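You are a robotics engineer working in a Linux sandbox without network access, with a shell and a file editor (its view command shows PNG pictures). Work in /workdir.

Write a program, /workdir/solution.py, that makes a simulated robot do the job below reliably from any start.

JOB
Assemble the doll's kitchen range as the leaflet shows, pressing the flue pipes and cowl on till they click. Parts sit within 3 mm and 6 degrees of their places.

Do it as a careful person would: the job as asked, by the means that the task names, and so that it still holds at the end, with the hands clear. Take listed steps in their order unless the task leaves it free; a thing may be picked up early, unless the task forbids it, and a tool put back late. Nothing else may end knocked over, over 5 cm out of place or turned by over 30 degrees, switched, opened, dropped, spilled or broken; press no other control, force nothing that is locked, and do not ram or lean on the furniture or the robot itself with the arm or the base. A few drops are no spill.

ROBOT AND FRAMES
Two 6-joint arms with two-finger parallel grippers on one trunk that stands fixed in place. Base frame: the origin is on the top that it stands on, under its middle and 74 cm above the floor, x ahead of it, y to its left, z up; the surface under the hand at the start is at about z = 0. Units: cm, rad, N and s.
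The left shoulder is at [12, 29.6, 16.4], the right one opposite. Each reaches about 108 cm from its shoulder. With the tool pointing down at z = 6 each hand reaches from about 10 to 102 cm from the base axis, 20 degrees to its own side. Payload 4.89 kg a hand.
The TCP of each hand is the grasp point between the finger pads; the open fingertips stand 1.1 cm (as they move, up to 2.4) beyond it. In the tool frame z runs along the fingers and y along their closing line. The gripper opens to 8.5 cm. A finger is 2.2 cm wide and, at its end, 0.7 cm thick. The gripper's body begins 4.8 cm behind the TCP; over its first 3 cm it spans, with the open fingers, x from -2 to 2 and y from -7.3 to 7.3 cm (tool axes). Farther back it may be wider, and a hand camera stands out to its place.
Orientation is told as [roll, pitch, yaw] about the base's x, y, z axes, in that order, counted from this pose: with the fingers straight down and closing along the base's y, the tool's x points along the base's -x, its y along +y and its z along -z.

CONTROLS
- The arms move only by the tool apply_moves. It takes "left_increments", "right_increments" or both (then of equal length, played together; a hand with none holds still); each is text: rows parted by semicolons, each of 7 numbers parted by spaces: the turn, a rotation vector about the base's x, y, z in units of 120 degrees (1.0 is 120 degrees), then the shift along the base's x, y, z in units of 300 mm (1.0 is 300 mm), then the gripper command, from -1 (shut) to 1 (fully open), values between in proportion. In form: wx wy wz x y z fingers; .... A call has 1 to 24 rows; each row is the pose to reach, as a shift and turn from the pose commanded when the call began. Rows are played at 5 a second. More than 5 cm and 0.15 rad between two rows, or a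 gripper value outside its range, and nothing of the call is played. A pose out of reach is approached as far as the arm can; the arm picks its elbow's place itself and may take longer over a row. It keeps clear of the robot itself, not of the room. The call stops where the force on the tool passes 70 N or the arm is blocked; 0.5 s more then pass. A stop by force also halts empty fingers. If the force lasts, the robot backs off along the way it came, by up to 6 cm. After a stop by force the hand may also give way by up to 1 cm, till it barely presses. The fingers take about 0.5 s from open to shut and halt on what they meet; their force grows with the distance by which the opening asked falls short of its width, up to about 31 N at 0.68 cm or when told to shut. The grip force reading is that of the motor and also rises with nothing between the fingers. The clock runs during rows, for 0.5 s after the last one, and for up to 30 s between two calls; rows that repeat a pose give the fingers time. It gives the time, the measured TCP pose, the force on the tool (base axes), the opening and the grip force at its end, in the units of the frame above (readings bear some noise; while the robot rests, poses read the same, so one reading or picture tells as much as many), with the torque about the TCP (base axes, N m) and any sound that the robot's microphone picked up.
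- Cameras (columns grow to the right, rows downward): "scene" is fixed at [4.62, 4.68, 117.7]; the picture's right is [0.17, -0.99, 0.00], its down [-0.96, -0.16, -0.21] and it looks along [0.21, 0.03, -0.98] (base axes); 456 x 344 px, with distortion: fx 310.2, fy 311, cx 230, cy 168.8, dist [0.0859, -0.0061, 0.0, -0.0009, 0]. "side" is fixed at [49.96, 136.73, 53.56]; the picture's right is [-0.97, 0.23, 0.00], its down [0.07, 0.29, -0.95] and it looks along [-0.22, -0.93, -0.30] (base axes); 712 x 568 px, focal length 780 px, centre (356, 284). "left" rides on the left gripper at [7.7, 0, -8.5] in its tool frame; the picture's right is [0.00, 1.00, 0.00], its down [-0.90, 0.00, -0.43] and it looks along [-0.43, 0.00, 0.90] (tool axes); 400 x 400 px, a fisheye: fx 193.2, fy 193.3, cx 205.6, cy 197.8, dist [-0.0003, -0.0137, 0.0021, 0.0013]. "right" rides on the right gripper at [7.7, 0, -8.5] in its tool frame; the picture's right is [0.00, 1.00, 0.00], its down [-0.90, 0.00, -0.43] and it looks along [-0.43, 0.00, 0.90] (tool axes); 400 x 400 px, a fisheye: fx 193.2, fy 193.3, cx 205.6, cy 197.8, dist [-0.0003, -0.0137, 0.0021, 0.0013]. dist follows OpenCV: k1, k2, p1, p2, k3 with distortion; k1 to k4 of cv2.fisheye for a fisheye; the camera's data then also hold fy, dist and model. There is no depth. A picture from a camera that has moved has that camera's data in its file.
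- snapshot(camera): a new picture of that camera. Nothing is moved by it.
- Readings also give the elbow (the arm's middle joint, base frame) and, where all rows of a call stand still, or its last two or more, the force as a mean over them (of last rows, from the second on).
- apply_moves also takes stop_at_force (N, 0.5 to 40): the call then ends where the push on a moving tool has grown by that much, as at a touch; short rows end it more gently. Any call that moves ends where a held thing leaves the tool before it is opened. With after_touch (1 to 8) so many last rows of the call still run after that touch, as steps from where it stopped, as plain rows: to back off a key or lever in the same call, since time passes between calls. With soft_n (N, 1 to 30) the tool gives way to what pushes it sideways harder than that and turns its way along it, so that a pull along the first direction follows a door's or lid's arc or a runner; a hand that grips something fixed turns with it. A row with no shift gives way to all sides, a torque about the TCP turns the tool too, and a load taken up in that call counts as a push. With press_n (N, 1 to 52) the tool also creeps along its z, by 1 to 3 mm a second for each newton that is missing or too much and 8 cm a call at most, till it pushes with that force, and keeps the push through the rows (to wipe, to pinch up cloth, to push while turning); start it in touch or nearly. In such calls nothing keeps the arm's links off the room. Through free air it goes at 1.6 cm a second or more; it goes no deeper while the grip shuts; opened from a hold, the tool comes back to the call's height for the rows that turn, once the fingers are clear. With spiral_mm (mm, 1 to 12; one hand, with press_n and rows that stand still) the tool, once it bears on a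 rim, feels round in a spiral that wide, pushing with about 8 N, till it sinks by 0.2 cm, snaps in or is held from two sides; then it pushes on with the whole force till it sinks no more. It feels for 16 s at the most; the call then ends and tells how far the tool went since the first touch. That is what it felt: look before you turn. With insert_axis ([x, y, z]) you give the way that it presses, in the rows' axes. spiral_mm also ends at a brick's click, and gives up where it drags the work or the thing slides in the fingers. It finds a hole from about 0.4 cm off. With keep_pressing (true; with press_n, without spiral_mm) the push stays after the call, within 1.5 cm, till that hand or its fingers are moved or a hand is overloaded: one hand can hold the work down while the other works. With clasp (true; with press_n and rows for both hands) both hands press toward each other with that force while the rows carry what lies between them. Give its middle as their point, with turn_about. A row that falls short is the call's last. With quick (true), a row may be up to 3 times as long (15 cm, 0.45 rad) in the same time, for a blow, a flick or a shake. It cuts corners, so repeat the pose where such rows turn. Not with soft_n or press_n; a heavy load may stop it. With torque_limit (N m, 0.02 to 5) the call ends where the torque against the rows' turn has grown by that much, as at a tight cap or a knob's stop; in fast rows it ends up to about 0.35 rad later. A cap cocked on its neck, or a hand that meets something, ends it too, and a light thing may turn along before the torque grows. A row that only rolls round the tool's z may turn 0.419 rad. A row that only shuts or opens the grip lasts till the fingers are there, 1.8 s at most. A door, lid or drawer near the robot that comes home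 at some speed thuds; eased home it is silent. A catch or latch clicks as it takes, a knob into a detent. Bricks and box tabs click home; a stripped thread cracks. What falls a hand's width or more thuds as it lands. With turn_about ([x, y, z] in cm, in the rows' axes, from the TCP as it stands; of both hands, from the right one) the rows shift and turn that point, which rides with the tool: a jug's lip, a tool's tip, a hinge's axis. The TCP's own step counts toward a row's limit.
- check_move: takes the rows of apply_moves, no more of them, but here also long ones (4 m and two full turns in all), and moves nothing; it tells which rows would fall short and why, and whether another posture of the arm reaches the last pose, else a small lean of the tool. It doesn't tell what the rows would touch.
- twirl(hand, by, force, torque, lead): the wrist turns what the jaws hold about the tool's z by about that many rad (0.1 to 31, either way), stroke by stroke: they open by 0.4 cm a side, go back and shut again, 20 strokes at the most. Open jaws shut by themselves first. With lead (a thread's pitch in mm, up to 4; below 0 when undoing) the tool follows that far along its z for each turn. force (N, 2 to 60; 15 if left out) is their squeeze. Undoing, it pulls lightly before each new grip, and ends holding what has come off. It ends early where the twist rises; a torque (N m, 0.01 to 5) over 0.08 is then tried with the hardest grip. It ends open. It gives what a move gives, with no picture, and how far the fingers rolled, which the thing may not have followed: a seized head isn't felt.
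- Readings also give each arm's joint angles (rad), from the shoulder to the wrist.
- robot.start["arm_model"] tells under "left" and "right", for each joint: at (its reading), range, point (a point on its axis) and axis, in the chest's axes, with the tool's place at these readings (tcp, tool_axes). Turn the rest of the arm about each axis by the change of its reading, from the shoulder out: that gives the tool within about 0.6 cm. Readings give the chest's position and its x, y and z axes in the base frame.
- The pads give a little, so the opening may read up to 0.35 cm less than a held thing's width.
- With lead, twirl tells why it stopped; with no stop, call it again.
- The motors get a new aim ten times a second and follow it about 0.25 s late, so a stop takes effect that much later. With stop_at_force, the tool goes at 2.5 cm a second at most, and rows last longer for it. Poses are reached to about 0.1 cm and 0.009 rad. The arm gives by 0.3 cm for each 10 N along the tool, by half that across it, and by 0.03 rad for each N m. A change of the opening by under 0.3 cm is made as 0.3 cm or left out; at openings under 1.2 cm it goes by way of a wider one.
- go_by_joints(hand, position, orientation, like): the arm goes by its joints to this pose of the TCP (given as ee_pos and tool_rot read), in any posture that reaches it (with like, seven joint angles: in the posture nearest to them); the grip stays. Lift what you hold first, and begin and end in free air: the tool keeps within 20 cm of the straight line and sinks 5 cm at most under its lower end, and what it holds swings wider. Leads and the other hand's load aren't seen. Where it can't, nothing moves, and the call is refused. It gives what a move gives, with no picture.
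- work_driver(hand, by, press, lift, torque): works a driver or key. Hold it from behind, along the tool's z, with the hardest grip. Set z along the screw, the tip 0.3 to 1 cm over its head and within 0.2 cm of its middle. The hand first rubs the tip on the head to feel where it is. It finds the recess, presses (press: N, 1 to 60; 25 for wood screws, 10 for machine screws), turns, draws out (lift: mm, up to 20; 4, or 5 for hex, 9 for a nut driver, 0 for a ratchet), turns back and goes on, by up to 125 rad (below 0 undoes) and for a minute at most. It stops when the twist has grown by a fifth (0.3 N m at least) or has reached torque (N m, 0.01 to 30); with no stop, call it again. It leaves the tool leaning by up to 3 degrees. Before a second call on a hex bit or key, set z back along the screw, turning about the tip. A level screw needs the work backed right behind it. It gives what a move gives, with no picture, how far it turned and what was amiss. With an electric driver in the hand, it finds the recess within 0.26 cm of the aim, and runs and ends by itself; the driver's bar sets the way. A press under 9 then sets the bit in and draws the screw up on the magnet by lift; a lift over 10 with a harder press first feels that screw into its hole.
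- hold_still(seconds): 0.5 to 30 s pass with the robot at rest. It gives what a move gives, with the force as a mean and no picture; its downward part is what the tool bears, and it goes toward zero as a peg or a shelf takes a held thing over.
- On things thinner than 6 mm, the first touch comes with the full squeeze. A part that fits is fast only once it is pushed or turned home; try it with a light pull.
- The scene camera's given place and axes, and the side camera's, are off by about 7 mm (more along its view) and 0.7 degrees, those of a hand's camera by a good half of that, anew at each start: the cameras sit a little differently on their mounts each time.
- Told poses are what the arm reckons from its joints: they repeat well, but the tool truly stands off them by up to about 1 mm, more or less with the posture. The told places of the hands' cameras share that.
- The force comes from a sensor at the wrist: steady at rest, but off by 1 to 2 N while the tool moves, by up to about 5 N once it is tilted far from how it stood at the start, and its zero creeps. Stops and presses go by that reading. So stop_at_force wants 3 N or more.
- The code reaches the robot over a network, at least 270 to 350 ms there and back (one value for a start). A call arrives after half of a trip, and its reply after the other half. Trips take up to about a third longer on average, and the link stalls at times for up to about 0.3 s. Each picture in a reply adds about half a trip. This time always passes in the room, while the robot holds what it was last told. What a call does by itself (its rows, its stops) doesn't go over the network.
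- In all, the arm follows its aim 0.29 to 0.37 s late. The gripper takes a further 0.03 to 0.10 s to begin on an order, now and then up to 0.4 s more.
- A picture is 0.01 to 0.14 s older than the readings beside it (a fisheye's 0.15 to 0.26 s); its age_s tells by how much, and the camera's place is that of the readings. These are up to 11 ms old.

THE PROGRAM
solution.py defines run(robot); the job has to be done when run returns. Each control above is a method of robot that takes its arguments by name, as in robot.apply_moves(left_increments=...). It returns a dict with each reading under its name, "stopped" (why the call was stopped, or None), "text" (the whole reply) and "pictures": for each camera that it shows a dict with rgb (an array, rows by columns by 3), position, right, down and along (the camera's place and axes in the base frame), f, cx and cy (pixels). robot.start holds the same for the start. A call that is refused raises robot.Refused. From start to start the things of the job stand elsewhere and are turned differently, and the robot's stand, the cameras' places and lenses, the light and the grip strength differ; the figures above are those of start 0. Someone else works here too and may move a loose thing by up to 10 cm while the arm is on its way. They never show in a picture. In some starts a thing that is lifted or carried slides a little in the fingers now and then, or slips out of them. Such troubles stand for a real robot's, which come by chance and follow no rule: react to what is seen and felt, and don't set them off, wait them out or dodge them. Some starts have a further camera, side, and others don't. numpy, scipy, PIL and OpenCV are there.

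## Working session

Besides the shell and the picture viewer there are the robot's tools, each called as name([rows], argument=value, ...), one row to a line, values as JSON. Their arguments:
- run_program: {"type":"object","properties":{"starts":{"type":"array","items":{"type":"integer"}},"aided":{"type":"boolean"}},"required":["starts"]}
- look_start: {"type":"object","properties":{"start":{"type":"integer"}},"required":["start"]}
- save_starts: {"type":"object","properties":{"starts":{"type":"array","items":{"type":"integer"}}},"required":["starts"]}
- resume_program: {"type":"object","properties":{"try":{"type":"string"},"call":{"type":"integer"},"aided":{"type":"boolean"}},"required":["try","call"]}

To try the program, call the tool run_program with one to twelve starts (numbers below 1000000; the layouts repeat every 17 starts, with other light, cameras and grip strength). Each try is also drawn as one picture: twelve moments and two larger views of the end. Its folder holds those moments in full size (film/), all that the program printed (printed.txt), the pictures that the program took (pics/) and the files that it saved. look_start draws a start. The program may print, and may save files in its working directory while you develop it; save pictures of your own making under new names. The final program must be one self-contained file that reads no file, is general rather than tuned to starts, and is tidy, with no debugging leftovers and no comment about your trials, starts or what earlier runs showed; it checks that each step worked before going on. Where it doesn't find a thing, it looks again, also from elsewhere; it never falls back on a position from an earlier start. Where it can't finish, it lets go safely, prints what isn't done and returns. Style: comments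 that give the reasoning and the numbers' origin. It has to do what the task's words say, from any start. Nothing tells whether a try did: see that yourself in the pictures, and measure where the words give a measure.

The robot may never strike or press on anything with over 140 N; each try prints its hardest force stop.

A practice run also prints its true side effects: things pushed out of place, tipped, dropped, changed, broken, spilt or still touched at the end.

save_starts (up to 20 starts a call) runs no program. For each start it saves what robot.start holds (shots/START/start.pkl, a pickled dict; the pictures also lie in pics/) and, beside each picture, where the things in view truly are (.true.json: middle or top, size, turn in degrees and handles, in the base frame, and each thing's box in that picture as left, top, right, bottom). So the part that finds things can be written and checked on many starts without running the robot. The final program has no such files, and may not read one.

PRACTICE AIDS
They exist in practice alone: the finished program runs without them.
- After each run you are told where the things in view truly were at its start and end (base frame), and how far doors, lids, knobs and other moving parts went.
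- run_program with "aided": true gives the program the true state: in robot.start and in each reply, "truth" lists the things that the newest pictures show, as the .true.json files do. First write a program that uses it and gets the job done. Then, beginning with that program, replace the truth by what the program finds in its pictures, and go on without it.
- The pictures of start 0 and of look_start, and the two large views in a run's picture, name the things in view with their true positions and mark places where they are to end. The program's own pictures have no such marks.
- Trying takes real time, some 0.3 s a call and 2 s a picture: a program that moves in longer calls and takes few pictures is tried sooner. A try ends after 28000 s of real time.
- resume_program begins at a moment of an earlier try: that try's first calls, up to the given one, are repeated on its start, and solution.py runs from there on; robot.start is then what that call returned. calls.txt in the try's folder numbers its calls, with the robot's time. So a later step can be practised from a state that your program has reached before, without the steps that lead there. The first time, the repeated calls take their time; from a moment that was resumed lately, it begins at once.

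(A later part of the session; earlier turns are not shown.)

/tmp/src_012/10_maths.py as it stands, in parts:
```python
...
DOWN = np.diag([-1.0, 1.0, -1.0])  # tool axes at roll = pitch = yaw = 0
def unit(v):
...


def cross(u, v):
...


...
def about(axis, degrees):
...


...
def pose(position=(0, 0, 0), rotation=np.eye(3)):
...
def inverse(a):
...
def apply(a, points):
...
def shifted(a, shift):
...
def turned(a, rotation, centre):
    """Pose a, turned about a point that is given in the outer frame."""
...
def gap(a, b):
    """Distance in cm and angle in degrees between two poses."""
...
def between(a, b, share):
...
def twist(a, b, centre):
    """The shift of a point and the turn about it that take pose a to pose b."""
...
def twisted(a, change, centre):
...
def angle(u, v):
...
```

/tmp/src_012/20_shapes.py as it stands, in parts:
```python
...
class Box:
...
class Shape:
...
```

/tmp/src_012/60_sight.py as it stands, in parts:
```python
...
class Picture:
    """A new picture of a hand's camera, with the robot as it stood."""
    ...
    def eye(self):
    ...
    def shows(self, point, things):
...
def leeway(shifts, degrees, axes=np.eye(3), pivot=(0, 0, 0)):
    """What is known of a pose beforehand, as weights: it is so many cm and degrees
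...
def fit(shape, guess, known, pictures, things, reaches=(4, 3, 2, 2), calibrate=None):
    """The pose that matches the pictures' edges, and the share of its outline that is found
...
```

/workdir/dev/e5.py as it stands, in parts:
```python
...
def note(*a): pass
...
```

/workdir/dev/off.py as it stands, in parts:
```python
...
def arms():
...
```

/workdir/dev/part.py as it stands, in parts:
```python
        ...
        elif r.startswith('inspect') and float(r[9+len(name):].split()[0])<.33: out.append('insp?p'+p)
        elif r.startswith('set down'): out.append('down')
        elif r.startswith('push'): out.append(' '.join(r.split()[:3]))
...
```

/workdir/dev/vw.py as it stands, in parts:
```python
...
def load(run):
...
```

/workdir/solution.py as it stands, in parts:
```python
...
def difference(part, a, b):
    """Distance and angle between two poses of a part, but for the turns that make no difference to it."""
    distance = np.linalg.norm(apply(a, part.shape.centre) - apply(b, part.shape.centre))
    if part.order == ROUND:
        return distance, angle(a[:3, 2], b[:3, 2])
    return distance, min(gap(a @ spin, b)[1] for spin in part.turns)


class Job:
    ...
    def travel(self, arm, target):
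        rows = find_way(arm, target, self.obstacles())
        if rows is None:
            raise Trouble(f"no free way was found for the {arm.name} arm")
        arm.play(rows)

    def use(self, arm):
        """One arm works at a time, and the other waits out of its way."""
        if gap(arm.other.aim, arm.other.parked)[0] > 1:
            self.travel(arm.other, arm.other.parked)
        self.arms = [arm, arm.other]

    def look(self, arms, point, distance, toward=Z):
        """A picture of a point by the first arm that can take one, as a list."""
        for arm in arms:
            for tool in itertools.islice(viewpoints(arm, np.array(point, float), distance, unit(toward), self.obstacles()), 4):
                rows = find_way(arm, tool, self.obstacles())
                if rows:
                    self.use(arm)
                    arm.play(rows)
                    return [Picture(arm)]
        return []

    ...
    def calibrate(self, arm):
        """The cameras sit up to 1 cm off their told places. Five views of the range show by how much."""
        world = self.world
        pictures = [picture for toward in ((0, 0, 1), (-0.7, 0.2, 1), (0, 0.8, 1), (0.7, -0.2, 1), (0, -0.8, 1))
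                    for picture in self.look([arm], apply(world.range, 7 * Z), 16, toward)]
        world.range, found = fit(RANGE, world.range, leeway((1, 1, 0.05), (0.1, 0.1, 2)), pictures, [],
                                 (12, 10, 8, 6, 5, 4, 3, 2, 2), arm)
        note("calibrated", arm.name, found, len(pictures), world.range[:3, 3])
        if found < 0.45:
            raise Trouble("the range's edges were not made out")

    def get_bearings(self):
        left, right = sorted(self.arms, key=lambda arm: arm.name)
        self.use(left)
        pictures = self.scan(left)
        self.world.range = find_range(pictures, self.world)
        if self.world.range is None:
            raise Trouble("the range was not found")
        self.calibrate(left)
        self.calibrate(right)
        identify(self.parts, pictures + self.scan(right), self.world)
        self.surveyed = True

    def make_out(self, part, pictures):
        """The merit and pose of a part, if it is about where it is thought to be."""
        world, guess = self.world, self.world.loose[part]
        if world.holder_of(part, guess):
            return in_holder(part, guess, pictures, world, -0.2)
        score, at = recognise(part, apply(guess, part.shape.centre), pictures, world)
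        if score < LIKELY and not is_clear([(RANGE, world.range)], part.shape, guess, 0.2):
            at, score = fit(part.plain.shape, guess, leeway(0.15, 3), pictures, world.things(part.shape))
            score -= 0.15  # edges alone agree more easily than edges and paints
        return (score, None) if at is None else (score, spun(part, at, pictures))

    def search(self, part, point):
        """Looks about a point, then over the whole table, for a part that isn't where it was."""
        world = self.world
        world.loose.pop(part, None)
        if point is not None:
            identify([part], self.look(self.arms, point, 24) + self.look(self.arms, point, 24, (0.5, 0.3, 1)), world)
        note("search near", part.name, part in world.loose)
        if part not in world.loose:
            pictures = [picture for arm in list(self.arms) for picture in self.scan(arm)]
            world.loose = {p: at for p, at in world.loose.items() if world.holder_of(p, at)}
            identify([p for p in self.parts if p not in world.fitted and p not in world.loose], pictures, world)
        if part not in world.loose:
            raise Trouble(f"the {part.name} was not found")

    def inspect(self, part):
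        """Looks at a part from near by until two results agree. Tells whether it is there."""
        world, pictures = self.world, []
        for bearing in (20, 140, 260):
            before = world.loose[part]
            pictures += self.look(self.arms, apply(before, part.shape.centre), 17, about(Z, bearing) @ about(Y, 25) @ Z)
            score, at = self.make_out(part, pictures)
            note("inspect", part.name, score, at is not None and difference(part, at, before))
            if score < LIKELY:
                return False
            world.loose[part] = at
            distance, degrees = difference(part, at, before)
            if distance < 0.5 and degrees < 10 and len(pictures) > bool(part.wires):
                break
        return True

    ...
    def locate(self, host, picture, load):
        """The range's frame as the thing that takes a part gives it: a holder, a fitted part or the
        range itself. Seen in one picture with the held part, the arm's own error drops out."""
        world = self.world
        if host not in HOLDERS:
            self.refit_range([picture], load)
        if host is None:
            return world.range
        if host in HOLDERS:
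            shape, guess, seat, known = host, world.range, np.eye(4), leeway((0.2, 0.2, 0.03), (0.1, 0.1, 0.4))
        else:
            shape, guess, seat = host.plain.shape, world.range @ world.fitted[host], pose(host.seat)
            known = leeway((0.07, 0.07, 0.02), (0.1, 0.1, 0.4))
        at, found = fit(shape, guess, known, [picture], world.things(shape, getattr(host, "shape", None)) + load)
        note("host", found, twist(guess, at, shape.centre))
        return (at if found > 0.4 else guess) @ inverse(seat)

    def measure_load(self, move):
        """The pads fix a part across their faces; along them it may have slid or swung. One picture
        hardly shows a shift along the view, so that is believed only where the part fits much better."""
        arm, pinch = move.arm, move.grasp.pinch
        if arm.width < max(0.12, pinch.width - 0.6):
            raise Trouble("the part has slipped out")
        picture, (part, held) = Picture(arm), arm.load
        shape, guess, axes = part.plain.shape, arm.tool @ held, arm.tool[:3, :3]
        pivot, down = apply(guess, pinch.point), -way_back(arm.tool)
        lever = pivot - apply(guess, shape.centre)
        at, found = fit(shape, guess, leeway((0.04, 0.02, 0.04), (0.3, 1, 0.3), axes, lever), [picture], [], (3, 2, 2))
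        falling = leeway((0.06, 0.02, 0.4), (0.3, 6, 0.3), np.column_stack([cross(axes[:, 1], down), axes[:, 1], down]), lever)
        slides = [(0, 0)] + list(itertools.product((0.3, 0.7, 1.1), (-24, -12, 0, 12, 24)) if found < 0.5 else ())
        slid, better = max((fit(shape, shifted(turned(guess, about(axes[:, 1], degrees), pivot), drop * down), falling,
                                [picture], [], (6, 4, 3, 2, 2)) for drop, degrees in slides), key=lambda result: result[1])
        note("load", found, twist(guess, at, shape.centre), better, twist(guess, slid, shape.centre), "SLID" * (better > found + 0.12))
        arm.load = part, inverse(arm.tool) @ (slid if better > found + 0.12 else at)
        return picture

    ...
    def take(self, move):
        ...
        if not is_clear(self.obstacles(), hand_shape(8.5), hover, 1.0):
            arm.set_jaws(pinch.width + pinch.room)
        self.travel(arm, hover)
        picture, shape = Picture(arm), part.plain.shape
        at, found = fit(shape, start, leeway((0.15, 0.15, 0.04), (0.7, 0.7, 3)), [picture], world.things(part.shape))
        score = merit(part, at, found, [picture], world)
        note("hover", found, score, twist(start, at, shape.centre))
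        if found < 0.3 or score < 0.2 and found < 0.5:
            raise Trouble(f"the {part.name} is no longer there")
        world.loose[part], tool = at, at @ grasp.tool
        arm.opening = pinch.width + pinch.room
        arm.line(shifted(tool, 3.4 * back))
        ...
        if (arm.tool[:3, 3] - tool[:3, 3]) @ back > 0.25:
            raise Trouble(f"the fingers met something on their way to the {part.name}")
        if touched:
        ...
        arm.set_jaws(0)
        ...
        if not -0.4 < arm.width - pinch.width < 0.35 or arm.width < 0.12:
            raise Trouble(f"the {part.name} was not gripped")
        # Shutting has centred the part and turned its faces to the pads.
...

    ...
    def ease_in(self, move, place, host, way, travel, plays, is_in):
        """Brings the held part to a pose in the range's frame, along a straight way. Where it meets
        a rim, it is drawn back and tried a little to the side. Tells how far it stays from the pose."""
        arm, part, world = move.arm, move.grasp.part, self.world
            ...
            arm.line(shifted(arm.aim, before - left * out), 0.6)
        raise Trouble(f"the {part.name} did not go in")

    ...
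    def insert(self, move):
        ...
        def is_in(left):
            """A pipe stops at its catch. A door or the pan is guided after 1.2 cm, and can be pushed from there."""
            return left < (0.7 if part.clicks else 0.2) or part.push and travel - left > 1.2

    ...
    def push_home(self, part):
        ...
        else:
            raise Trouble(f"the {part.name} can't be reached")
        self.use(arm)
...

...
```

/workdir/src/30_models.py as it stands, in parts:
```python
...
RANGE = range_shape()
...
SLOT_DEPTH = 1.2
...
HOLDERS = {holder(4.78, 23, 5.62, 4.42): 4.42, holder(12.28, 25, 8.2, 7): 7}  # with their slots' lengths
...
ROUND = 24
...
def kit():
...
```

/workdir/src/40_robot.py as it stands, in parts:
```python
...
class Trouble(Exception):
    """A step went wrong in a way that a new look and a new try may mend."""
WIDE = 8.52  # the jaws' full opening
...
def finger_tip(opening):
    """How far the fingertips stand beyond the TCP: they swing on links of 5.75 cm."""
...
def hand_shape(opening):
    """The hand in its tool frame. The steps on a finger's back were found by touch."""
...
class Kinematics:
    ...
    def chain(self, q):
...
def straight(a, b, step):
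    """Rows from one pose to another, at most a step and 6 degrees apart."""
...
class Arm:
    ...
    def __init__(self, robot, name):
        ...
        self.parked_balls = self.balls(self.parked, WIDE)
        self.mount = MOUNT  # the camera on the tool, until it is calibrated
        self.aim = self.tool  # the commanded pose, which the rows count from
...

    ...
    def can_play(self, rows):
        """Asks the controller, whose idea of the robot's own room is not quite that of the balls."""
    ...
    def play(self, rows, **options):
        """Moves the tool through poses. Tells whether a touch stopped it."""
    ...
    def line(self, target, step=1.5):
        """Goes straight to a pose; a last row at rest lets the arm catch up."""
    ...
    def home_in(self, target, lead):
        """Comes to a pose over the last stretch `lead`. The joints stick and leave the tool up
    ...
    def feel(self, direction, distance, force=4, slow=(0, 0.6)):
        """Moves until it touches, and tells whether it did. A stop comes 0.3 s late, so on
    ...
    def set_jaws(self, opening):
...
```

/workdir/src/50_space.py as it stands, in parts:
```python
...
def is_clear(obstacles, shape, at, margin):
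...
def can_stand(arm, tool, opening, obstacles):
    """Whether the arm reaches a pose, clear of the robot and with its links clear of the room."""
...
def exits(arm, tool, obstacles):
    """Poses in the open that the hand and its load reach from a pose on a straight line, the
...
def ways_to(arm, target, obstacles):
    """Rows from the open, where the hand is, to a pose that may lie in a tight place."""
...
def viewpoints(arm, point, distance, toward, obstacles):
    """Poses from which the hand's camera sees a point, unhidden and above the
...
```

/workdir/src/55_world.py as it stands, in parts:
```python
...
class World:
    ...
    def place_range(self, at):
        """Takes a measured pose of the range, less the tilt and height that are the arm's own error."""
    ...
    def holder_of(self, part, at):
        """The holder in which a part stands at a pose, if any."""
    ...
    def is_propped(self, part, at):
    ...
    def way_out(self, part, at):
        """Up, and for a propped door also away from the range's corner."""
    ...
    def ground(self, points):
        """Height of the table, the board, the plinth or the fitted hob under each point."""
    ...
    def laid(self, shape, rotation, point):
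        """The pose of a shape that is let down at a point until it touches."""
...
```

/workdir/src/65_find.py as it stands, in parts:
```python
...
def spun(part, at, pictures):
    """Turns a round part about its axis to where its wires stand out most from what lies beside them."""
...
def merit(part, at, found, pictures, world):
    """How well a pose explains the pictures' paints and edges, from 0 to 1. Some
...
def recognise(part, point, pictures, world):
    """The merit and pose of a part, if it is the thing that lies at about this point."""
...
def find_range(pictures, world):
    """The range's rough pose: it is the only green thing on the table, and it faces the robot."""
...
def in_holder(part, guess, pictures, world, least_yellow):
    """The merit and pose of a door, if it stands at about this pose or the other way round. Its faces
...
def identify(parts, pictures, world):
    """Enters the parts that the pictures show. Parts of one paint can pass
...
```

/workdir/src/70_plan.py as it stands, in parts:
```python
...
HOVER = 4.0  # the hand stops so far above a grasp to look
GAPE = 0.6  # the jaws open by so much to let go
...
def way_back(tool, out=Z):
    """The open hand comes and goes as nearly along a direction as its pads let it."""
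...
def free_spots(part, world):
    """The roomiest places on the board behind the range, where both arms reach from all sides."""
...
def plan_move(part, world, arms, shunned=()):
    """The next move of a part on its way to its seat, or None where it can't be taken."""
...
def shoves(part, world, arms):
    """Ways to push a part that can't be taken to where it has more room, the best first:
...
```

```bash
cd /workdir && cat > src/80_job.py <<'E'
# --------------------------------------------------------------------------
# Getting about and looking.
# --------------------------------------------------------------------------

# Views from 25 cm show about 20 cm of the table clearly; these cover it between the arms' feet and the leaflet.
CELLS = {"left": ((42, 40), (42, 20), (26, 20), (26, 40), (16, 54), (6, 24), (10, 2)),
         "right": ((42, 0), (42, -20), (42, -40), (26, -40), (26, -20), (6, -22), (26, 0))}
# Until they are found, the range, the leaflet and a door in a holder may be anywhere in these.
UNKNOWN = [(Shape([Box((14, 42), (-60, 75), (0, 10), "paper"),
                   Box((0, 20), (-60, 75), (0, 34), "paper", pose([49, 0, 0], about(Y, 36)))], step=20), np.eye(4))]
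TALL_HOLDERS = [Shape([Box(*zip(each.low, each.high + 4.6 * Z), "cream")], step=1) for each in HOLDERS]
LIKELY = 0.33  # the merit of a part that is seen from near by; other things stay under it


def difference(part, a, b):
    """Distance and angle between two poses of a part, but for the turns that make no difference to it."""
    distance = np.linalg.norm(apply(a, part.shape.centre) - apply(b, part.shape.centre))
    if part.order == ROUND:
        return distance, angle(a[:3, 2], b[:3, 2])
    return distance, min(gap(a @ spin, b)[1] for spin in part.turns)


class Scout:
    def __init__(self, robot):
        self.world, self.parts = World(), kit()
        self.arms = [Arm(robot, "left"), Arm(robot, "right")]  # the one that is out comes first
        self.arms[0].other, self.arms[1].other = self.arms[::-1]

    def obstacles(self):
        world = self.world
        if world.range is None:
            return world.things() + UNKNOWN
        unknown = any(part.is_door and part not in world.loose and part not in world.fitted
                      and not any(arm.load and arm.load[0] is part for arm in self.arms) for part in self.parts)
        taken = [world.holder_of(part, at) for part, at in world.loose.items()]
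        return world.things() + [(shape, world.range) for shape, each in zip(TALL_HOLDERS, HOLDERS)
                                 if unknown and each not in taken and not world.fitted]

    def rise(self, arm):
        """Out into the open. Where no way seems free, a place is misjudged, and up is the safest."""
        for end in itertools.chain(exits(arm, arm.aim, self.obstacles()), [shifted(arm.aim, HOVER * Z)]):
            if end is arm.aim:
                return
            if arm.can_play([end]):
                arm.line(end, 0.8)
                return
        raise Trouble(f"the {arm.name} arm can't get clear")

    def travel(self, arm, target):
        self.rise(arm)
        rows = next(filter(arm.can_play, ways_to(arm, target, self.obstacles())), None)
        if rows is None:
            raise Trouble(f"no free way was found for the {arm.name} arm")
        arm.play(rows)

    def park(self, arm):
        if gap(arm.aim, arm.parked)[0] > 1:
            self.travel(arm, arm.parked)

    def use(self, arm):
        """One arm works at a time, and the other waits out of its way."""
        self.park(arm.other)
        self.arms = [arm, arm.other]

    def spread_jaws(self, arm, opening):
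        """Opens or shuts the empty jaws, higher up if they would meet something here."""
        if abs(opening - arm.opening) < 0.1:
            return
        self.rise(arm)
        for up in range(0, 9, 2):
            at = shifted(arm.aim, up * Z)
            if all(is_clear(self.obstacles(), hand_shape(round(w, 1)), at, 0.6) for w in np.linspace(arm.width, opening, 5)):
                break
        arm.play(straight(arm.aim, at, 1.5)) if up else None
        arm.set_jaws(opening)

    def look(self, arms, point, distance, toward=Z):
        """A picture of a point by the first arm that can take one, as a list."""
        for arm in arms:
            for tool in itertools.islice(viewpoints(arm, np.array(point, float), distance, unit(toward), self.obstacles()), 3):
                self.use(arm)
                self.spread_jaws(arm, WIDE)  # so they hide the least
                self.rise(arm)
                rows = next(filter(arm.can_play, ways_to(arm, tool, self.obstacles())), None)
                if rows:
                    arm.play(rows)
                    return [Picture(arm)]
        return []

    def scan(self, arm):
        return [picture for x, y in CELLS[arm.name] for picture in self.look([arm], (x, y, 1), 25)]

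    def calibrate(self, arm):
        """The cameras sit up to 1 cm off their told places. Five views of the range show by how much."""
        world = self.world
        pictures = [picture for toward in ((0, 0, 1), (-0.7, 0.2, 1), (0, 0.8, 1), (0.7, -0.2, 1), (0, -0.8, 1))
                    for picture in self.look([arm], apply(world.range, 7 * Z), 16, toward)]
        at, found = fit(RANGE, world.range, leeway((1, 1, 0.05), (0.1, 0.1, 2)), pictures, [], (12, 10, 8, 6, 5, 4, 3, 2, 2), arm)
        note("calibrated", arm.name, found, len(pictures), at[:3, 3])
        if found < 0.45:
            raise Trouble("the range's edges were not made out")
        world.place_range(at)

    def get_bearings(self):
        left, right = sorted(self.arms, key=lambda arm: arm.name)
        pictures = self.scan(left)
        self.world.range = find_range(pictures, self.world)
        if self.world.range is None:
            pictures += self.scan(right)
            self.world.range = find_range(pictures, self.world)
        if self.world.range is None:
            raise Trouble("the range was not found")
        self.calibrate(left)
        self.calibrate(right)
        identify(self.parts, pictures + self.scan(right), self.world)

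    def refit_range(self, pictures, load=()):
        """The range's pose in these pictures: the board can slide, and the arm's error changes with its posture."""
        world = self.world
        things = [(part.shape, world.range @ at) for part, at in world.fitted.items()] + list(load)
        at, found = fit(RANGE, world.range, leeway((0.12, 0.12, 0.05), (0.1, 0.1, 0.4)), pictures, things)
        if found < 0.55:
            wide = fit(RANGE, world.range, leeway((1, 1, 0.05), (0.1, 0.1, 3)), pictures, things, (14, 10, 8, 6, 4, 3, 2, 2))
            at, found = wide if wide[1] > found + 0.1 else (at, found)
        note("range", found, twist(world.range, at, RANGE.centre))
        if found < 0.35:
            return world.range
        world.place_range(at)
        return at

    def make_out(self, part, pictures):
        """The merit and pose of a part, if it is about where it is thought to be."""
        world, guess = self.world, self.world.loose[part]
        if world.holder_of(part, guess):
            return in_holder(part, guess, pictures, world, -0.2)
        if world.is_propped(part, guess):
            at, found = fit(part.shape, guess, leeway((0.2, 0.15, 0.04), (3, 0.5, 4)), pictures, world.things(part.shape), (5, 4, 3, 2, 2))
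            if found > 0.48:
                return found, at
        score, at = recognise(part, apply(guess, part.shape.centre), pictures, world)
        if score < LIKELY and not is_clear([(RANGE, world.range)], part.shape, guess, 0.7):
            at, score = fit(part.plain.shape, guess, leeway(0.15, 3), pictures, world.things(part.shape))
            score -= 0.15  # edges alone agree more easily than edges and paints
        return (score, None) if at is None else (score, spun(part, at, pictures))

    def inspect(self, part):
        """Looks at a part from near by until two results agree. Tells whether it is there."""
        world, pictures = self.world, []
        for bearing in (20, 140, 260, 80):
            before = world.loose[part]
            toward = about(Z, bearing) @ about(Y, 25) @ Z
            if world.is_propped(part, before):
                toward = world.way_out(part, before) + 0.6 * toward - 0.4 * Z
            pictures += self.look(self.arms, apply(before, part.shape.centre), 17, toward)
            score, at = self.make_out(part, pictures)
            note("inspect", part.name, score, at is not None and difference(part, at, before))
            if score < LIKELY:
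                return False
            world.loose[part] = at
            distance, degrees = difference(part, at, before)
            if distance < 0.5 and degrees < (4 if part.wires else 10) and len(pictures) > 2 * bool(part.wires):
                break
        return True

    def find(self, part):
        """Makes sure where a part lies: where it was, else about there, else anywhere on the table."""
        world = self.world
        if part in world.loose:
            if self.inspect(part):
                return
            point = apply(world.loose.pop(part), part.shape.centre)
            identify([part], self.look(self.arms, point, 24) + self.look(self.arms, point, 24, (0.5, 0.3, 1)), world)
            note("search near", part.name, part in world.loose)
            if part in world.loose and self.inspect(part):
                return
        world.loose.pop(part, None)
        pictures = [picture for arm in list(self.arms) for picture in self.scan(arm)]
        world.loose = {p: at for p, at in world.loose.items() if world.holder_of(p, at)}
        identify([p for p in self.parts if p not in world.fitted and p not in world.loose], pictures, world)
        note("search all", [p.name for p in self.parts if p not in world.fitted and p not in world.loose])
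        if part not in world.loose or not self.inspect(part):
            raise Trouble(f"the {part.name} was not found")


# --------------------------------------------------------------------------
# The job.
# --------------------------------------------------------------------------

class Job(Scout):

    # ---- Measuring what is held, and where it goes

    def host_of(self, part):
        return next((p for p in self.world.fitted if p.name == part.host), None)

    def seat_of(self, part):
        """A part's place in the range, centred on its host as that really sits."""
        host = self.host_of(part)
        return np.array(part.seat) if host is None else apply(self.world.fitted[host], np.subtract(part.seat, host.seat))

    def locate(self, host, picture, load):
        """The range's frame as the thing that takes a part gives it: a holder, a fitted part or the
        range itself. Seen in one picture with the held part, the arm's own error drops out."""
        world = self.world
        if host in HOLDERS:
            shape, guess, seat, known = host, world.range, np.eye(4), leeway((0.2, 0.2, 0.03), (0.1, 0.1, 0.4))
        else:
            frame = self.refit_range([picture], load)
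            if host is None:
                return frame
            shape, guess, seat = host.plain.shape, frame @ world.fitted[host], pose(host.seat)
            known = leeway((0.07, 0.07, 0.02), (0.1, 0.1, 0.4))
        at, found = fit(shape, guess, known, [picture], world.things(shape, getattr(host, "shape", None)) + load)
        note("host", found, twist(guess, at, shape.centre))
        at = at if found > 0.4 else guess
        if host not in HOLDERS and host.wires:  # the lid needn't follow the pot's turn
            at = pose(at[:3, 3], world.range[:3, :3])
        return at @ inverse(seat)

    def measure_load(self, move):
        """The pads fix a part across their faces; along them it may have slid or swung. One picture
        hardly shows a shift along the view, so that is believed only where the part fits much better."""
        arm, part, pinch = move.arm, move.grasp.part, move.grasp.pinch
        if arm.width < max(0.12, pinch.width - 0.6):
            raise Trouble("the part has slipped out")
        picture, shape, guess, axes = Picture(arm), part.plain.shape, arm.tool @ move.held, arm.tool[:3, :3]
        pivot, down = apply(guess, pinch.point), -way_back(arm.tool)
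        lever = pivot - apply(guess, shape.centre)
        at, found = fit(shape, guess, leeway((0.05, 0.02, 0.05), (0.3, 1.5, 0.3), axes, lever), [picture], [], (3, 2, 2))
        falling = leeway((0.06, 0.02, 0.4), (0.3, 6, 0.3), np.column_stack([cross(axes[:, 1], down), axes[:, 1], down]), lever)
        slides = [(0, 0), (0.35, 0)] + list(itertools.product((-0.3, 0.3, 0.7, 1.1), (-24, -12, 0, 12, 24)) if found < 0.55 else ())
        slid, better = max((fit(shape, shifted(turned(guess, about(axes[:, 1], degrees), pivot), drop * down), falling,
                                [picture], [], (6, 4, 3, 2, 2)) for drop, degrees in slides), key=lambda result: result[1])
        note("load", found, twist(guess, at, shape.centre), better, twist(guess, slid, shape.centre), "SLID" * (better > max(found + 0.15, 0.45)))
        if better > max(found + 0.15, 0.45):
            at, move.held = slid, inverse(arm.tool) @ slid
        arm.load = part, inverse(arm.tool) @ at
        return picture

    # ---- Handling parts

    def take(self, move):
        arm, grasp, world = move.arm, move.grasp, self.world
        part, pinch, start = grasp.part, grasp.pinch, world.range @ move.start
        back = way_back(start @ grasp.tool, world.way_out(part, start))
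        hover = shifted(start @ grasp.tool, HOVER * back)
        self.use(arm)
        self.spread_jaws(arm, WIDE if is_clear(self.obstacles(), hand_shape(8.5), hover, 1.0) else pinch.width + pinch.room)
        self.travel(arm, hover)
        picture, shape, things = Picture(arm), part.plain.shape, world.things(part.shape)
        at, found = fit(shape, start, leeway((0.15, 0.15, 0.04), (0.7, 0.7, 3)), [picture], things)
        score = merit(part, at, found, [picture], world)
        note("hover", found, score, twist(start, at, shape.centre))
        if found < 0.3 or score < 0.2 and found < 0.5:
            if picture.shows(apply(start, shape.centre), things):
                raise Trouble(f"the {part.name} is no longer there")
            at = start
        world.loose[part], tool = at, at @ grasp.tool
        arm.opening = pinch.width + pinch.room
        arm.line(shifted(tool, 3.4 * back))
        arm.home_in(shifted(tool, 2.8 * back), -0.6 * back)
        touched = arm.feel(-back, 2.8, 5)
        note("down", touched, twist(tool, arm.tool, np.zeros(3)), arm.force)
        if (arm.tool[:3, 3] - tool[:3, 3]) @ back > 0.25:
            raise Trouble(f"the fingers met something on their way to the {part.name}")
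        if touched:
            arm.line(shifted(arm.aim, 0.08 * back))
        arm.set_jaws(0)
        note("shut", arm.width, pinch.width, arm.force)
        if not -0.4 < arm.width - pinch.width < 0.35 or arm.width < 0.12:
            raise Trouble(f"the {part.name} was not gripped")
        # Shutting has centred the part and turned its faces to the pads.
        slip = twist(np.eye(4), inverse(arm.tool) @ tool, np.zeros(3)) * (1, 0, 1, 0, 1, 0)
        move.held = twisted(np.eye(4), slip, np.zeros(3)) @ inverse(grasp.tool)
        move.start = inverse(world.range) @ world.loose.pop(part)
        arm.load = part, move.held
        if world.is_propped(part, at):
            arm.line(shifted(arm.aim, 1.2 * world.way_out(part, at)), 0.4)
        self.rise(arm)
        self.measure_load(move)

    def let_go(self, move, out=Z):
        arm = move.arm
        arm.set_jaws(move.grasp.opening)
        arm.load = None
        end = shifted(arm.aim, HOVER * way_back(arm.aim, out))
        if arm.can_play([end]):
            arm.play(straight(arm.aim, between(arm.aim, end, 0.4), 0.3) + straight(between(arm.aim, end, 0.4), end, 1.0) + [end])

    def ease_in(self, move, place, host, way, travel, offsets, is_in):
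        """Brings the held part to a pose in the range's frame, along a straight way. Where it meets
        a rim, it is drawn back and tried a little to the side. Tells how far it stays from the pose."""
        arm, part, world = move.arm, move.grasp.part, self.world
        out, level = world.range[:3, :3] @ way, not way[2]
        sideways = world.range[:3, :3] @ np.column_stack([Z if level else X, Y])
        before = (travel + part.lead) * out
        self.travel(arm, shifted(world.range @ place @ inverse(arm.load[1]), before + 0.2 * Z))
        for offset in offsets:
            picture = self.measure_load(move)
            frame = self.locate(host, picture, [(part.plain.shape, arm.tool @ arm.load[1])])
            goal = shifted(frame @ place @ inverse(arm.load[1]), sideways @ offset)
            arm.home_in(shifted(goal, (travel + 0.25) * out), -0.35 * out)
            entry = twist(shifted(goal, (travel + 0.25) * out), arm.tool, np.zeros(3))
            touched = arm.feel(-out, travel + 0.25 + (0 if level else 0.25), 3.5, (0.7, 0.75))
            left = (arm.tool[:3, 3] - goal[:3, 3]) @ out
            note("probe", offset, touched, left, entry, twist(goal, arm.tool, np.zeros(3)), arm.force, arm.width)
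            if touched and part.clicks and 0.55 < left < 0.9:  # on the pin's chamfer, which needs a firmer push
                arm.line(shifted(arm.aim, -0.25 * out), 0.1)
                if (arm.tool[:3, 3] - goal[:3, 3]) @ out < left - 0.1:
                    touched = arm.feel(-out, 0.8, 3.5, (0.8, 0))
                left = (arm.tool[:3, 3] - goal[:3, 3]) @ out
                note("leant", touched, left, arm.force)
            if is_in(touched, left):
                return left
            arm.line(shifted(arm.aim, before - left * out), 0.6)
        raise Trouble(f"the {part.name} did not go in")

    def set_down(self, move, place):
        arm, part, world = move.arm, move.grasp.part, self.world
        holder, out = world.holder_of(part, world.range @ place), world.way_out(part, world.range @ place)
        if holder:
            self.ease_in(move, place, holder, Z, SLOT_DEPTH, probes(0.04, 0.06, 9), lambda touched, left: left < 0.6)
        else:
            self.travel(arm, shifted(world.range @ place @ inverse(arm.load[1]), HOVER * out))
            picture, frame = self.measure_load(move), world.range
            if out[2] < 1:  # a propped door is let go just short of the wall, and tips against it
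                frame = self.locate(None, picture, [(part.shape, arm.tool @ arm.load[1])])
                frame = shifted(frame, 0.12 * np.sign(out[1]) * frame[:3, 1])
            goal = frame @ place @ inverse(arm.load[1])
            arm.line(shifted(goal, 1.5 * out))
            arm.home_in(shifted(goal, 0.9 * out), -0.6 * out)
            touched = arm.feel(-out, 1.05, 3, (0, 1))
            note("set down", touched, twist(goal, arm.tool, np.zeros(3)), arm.force)
        world.loose[part] = world.range @ place
        self.let_go(move, out)

    def insert(self, move):
        arm, part, pinch = move.arm, move.grasp.part, move.grasp.pinch
        travel, place, offsets = part.travel - pinch.short, move.end, probes(part.play, part.play, 13 if part.is_door else 9)
        if not part.out[2]:  # the pan is carried just above the floor; it has more play that way
            place, offsets = shifted(place, 0.08 * Z), probes(0.13, 0.08, 9)

        def is_in(touched, left):
            """A pipe stops at its catch. A door or the pan is guided after 1.2 cm, and can be pushed from there."""
            if part.clicks:
                return touched and left < 0.55
            return left < 0.22 or part.push and travel - left > 1.2

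        left, clicks = self.ease_in(move, place, self.host_of(part), np.array(part.out), travel, offsets, is_in), arm.clicks
        if part.clicks:
            self.press(arm)
        self.world.fitted[part] = pose(self.seat_of(part))
        self.is_home[part] = arm.clicks > clicks if part.clicks else part.push and left + pinch.short < 0.15 or not part.push and part.name != "coal"
        self.let_go(move)

    def press(self, arm):
        """Pushes down till it clicks, by 6 N a step: the arm gives 0.3 cm for each 10 N."""
        start, rest, clicks = arm.tool, arm.force, arm.clicks
        for _ in range(8):
            arm.line(shifted(arm.aim, -0.2 * Z), 0.1)
            note("press", arm.tool[2, 3] - start[2, 3], arm.force - rest, arm.clicks - clicks, arm.width)
            if arm.clicks > clicks or arm.force[2] - rest[2] > 32 or start[2, 3] - arm.tool[2, 3] > 0.6:
                break
        arm.line(arm.tool)

    def reach_with_tips(self, part, tips, lead, rolls):
        """Brings the shut fingertips to a stretch before a point of the range. Gives the arm and its pose at the point."""
        world = self.world
        for arm, roll in itertools.product(self.arms, rolls):
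            tool = world.range @ pose(tips + finger_tip(0) * Z, about(Z, roll) @ DOWN)
            start = shifted(tool, world.range[:3, :3] @ lead)
            if all(can_stand(arm, end, 0, self.obstacles()) for end in (tool, start)) and is_clear(self.obstacles(), hand_shape(0.0), start, 0.3):
                self.use(arm)
                self.spread_jaws(arm, 0)
                seated = world.fitted[part]
                world.fitted[part] = shifted(seated, lead - 0.5 * unit(lead))  # it may stand out as far as this
                try:
                    self.travel(arm, shifted(start, 0.2 * Z))
                finally:
                    world.fitted[part] = seated
                arm.home_in(start, -0.2 * Z)
                return arm, tool
        raise Trouble(f"the {part.name} can't be reached")

    def push_home(self, part):
        """Pushes a part the rest of its way with the shut fingertips. Tells whether it got there."""
        out, lead = self.world.range[:3, :3] @ part.out, 1.2 if part.clicks else part.travel - 0.6
        rolls = (0, 180, 90, 270, 45, 135, 225, 315)[:8 if part.clicks else 2]
        arm, tool = self.reach_with_tips(part, self.seat_of(part) + part.push, lead * np.array(part.out), rolls)
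        clicks, touched = arm.clicks, arm.feel(-out, lead + 0.4, 4, (0, 1.0))
        if touched and (part.clicks or (arm.tool[:3, 3] - tool[:3, 3]) @ out > 0.25):
            self.press(arm, out, 32 if part.clicks else 12)
        left = (arm.tool[:3, 3] - tool[:3, 3]) @ out
        note("push", touched, left, arm.force)
        arm.line(shifted(arm.aim, 1.0 * out))
        return arm.clicks > clicks or touched and abs(left) < 0.25

    def rub(self, part):
        """Moves a part round in its seat with the shut fingertips on its top, in a spiral that dies away.
        It drops off a rim that it stands on, and the sides that it meets leave it in their middle."""
        arm, tool = self.reach_with_tips(part, self.seat_of(part) + part.top * Z, 1.2 * Z, (90, 270) if part.seat[1] > 0 else (0, 180))
        if not arm.feel(-Z, 1.6, 3, (0, 1.6)):
            return False
        middle = shifted(tool, (arm.tool[2, 3] - tool[2, 3] - 0.13) * Z)  # the arm gives, and presses with 4 N
        widest = part.play + 0.3
        radii = np.concatenate([np.linspace(0, widest, 4), np.linspace(widest, 0.12, 32), (0, 0)])
        arm.play([shifted(middle, radius * about(Z, 45 * i) @ X) for i, radius in enumerate(radii)])
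        arm.line(shifted(arm.aim, 0.5 * Z), 0.25)
        touched = arm.feel(-Z, 1.0, 3, (1, 0))
        left = arm.tool[2, 3] - tool[2, 3]
        note("rub", touched, middle[2, 3] + 0.13 - tool[2, 3], left)
        arm.line(shifted(arm.aim, 1.0 * Z))
        return touched and abs(left) < 0.25

    def shove(self, part):
        """Pushes a part that can't be taken out of its corner, with the fingertips just above the ground."""
        world = self.world
        arm, tool, shift = next(shoves(part, world, self.arms), (None,) * 3)
        if arm is None:
            raise Trouble(f"the {part.name} can't be taken")
        self.use(arm)
        self.spread_jaws(arm, 0)
        self.travel(arm, shifted(tool, HOVER * Z))
        arm.line(shifted(tool, 1.2 * Z))
        if arm.feel(-Z, 1.6, 3, (0, 1.0)):
            arm.line(shifted(arm.aim, 0.12 * Z))
        begun = arm.tool[:3, 3]
        touched = arm.feel(unit(shift), np.linalg.norm(shift), 8, (0, 0))
        note("shove", part.name, begun[2] - tool[2, 3], touched, arm.tool[:3, 3] - begun, arm.force)
        at = world.loose[part]
        world.loose[part] = world.laid(part.shape, at[:3, :3], apply(at, part.shape.centre) + arm.tool[:3, 3] - begun - 0.5 * unit(shift))
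        arm.line(shifted(arm.aim, 1.0 * Z - 0.5 * unit(shift)), 0.5)

    # ---- Checking and mending

    def check(self, part):
        """Looks at a part that was let go in the range. Gives how far it is off
        its place, in cm and degrees, or None where it isn't seen about there."""
        world, shape = self.world, part.plain.shape
        towards = ((-0.8, 0.4, 1), (-0.25, -0.4, 1), (-1, -0.2, 0.8), (0.3, 0.4, 1))[:4 if part.wires else 2]
        point = apply(world.range, np.add(part.seat, part.shape.centre))
        pictures = [p for toward in towards for p in self.look(self.arms, point, 15, world.range[:3, :3] @ toward)]
        frame = self.refit_range(pictures)
        seat, things = frame @ pose(self.seat_of(part)), world.things(part.shape)
        at, found = fit(shape, seat, leeway((0.12, 0.12, 0.04), (0.2, 0.2, 2)), pictures, things)
        free, better = max((fit(shape, shifted(seat, up * Z), leeway(0.3, 6), pictures, things, (6, 4, 3, 2, 2)) for up in (0, 0.35)),
                           key=lambda result: result[1])
        note("check", part.name, found, twist(seat, spun(part, at, pictures), shape.centre), better, twist(seat, free, shape.centre))
        if better > found + 0.1:
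            at, found = free, better
        if found < part.plainness:
            return None
        at = spun(part, at, pictures)
        world.fitted[part] = inverse(frame) @ at
        return difference(part, at, seat)

    def settle_in(self, part):
        """Sees to it that a part that was let go in the range sits in its place. If it
        doesn't, and pushing or rubbing doesn't help, it counts as loose again."""
        world = self.world
        remedy = self.push_home if part.push else self.rub if part.top else None
        felt = self.is_home[part] or remedy is not None and remedy(part)
        for last in (False, False, True):
            off = self.check(part)
            # The task allows 3 mm and 6 degrees, and the pictures are good to 0.5 mm and 1.5 degrees.
            if off is not None and off[0] < 0.24 and off[1] < 4.5 or felt and (part.clicks or part.name == "coal" and off is not None):
                return True
            if last or remedy is None:
                break
            felt = remedy(part)
        world.loose[part] = world.range @ world.fitted.pop(part)
        return False

    def recover(self, move):
        """Leaves the hand empty and in the open. A part that it holds goes back to where it was."""
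        arm, world = self.arms[0], self.world
        if arm.load and arm.width > 0.12:
            part = arm.load[0]
            try:
                if gap(arm.tool @ move.held, world.range @ move.start)[0] > 0.5:
                    return self.set_down(move, move.start)
            except Trouble as trouble:
                note("trouble", str(trouble))
                if arm.load and arm.width > 0.12:
                    self.travel(arm, shifted(world.laid(part.shape, (world.range @ move.start)[:3, :3], free_spots(part, world)[0]) @ inverse(move.held), HOVER * Z))
                    arm.feel(-Z, HOVER + 0.5, 3, (0, 2))
        if arm.load:
            part, at = arm.load[0], arm.tool @ arm.load[1]
            middle, arm.load = apply(at, part.shape.centre), None
            if np.linalg.norm((apply(inverse(world.range), middle) - part.seat - part.shape.centre)[:2]) < 0.7:
                world.fitted[part], self.is_home[part] = pose(self.seat_of(part)), None  # it may have dropped into its place
            else:
                world.loose[part] = at if arm.width > 0.12 else world.laid(part.shape, at[:3, :3], middle * (1, 1, 0) + 2 * Z)
        if arm.opening == 0 and arm.width > 0.12:
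            arm.set_jaws(max(1.3, arm.width + GAPE))
        self.rise(arm)

    def fit_part(self, part):
        world, shunned, move, reason = self.world, [], None, "it did not stay in its place"
        for _ in range(10):
            try:
                if part in world.fitted and self.settle_in(part):
                    return
                self.find(part)
                move = plan_move(part, world, self.arms, shunned)
                if move is None:
                    self.shove(part)
                    continue
                note("move", part.name, move.arm.name, move.final, move.grasp.pinch.point, move.grasp.cost,
                     angle((move.start @ move.grasp.tool)[:3, 2], -Z), angle((move.end @ move.grasp.tool)[:3, 2], -Z))
                shunned.append(move.grasp)
                self.take(move)
                self.insert(move) if move.final else self.set_down(move, move.end)
            except Trouble as trouble:
                reason = str(trouble)
                note("trouble", reason)
                self.recover(move)
        raise Trouble(reason)

    def __init__(self, robot):
        super().__init__(robot)
        self.is_home = {}


def probes(first, second, count):
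    """Offsets to the side, the nearest first, so close that one of them finds an opening with these plays."""
    grid = np.array(list(itertools.product(range(-3, 4), repeat=2))) * (first, second) * 1.3
    return sorted(grid, key=lambda offset: np.hypot(offset[0], 1.1 * offset[1]))[:count]


def run(robot):
    job = Job(robot)
    job.get_bearings()
    for part in job.parts:
        job.fit_part(part)
    job.park(job.arms[0])

E
cat /tmp/o1.txt | tail -6
```

```text
L13 fire d:L2/27/30 c1.6 >> L3/46/44 c0.6
L14 fire d:L1/27/30 c0.6 >> L3/46/44 c0.6
L0 fire d:L1/27/30 c0.6 >> L3/46/45 c0.6
L4 fire d:L1/26/30 c0.6 >> L3/46/45 c0.6
L11 fire d:L1/26/30 c0.6 >> L3/46/45 c0.6
L15 fire d:L1/26/30 c0.6 >> L3/46/45 c0.6
```

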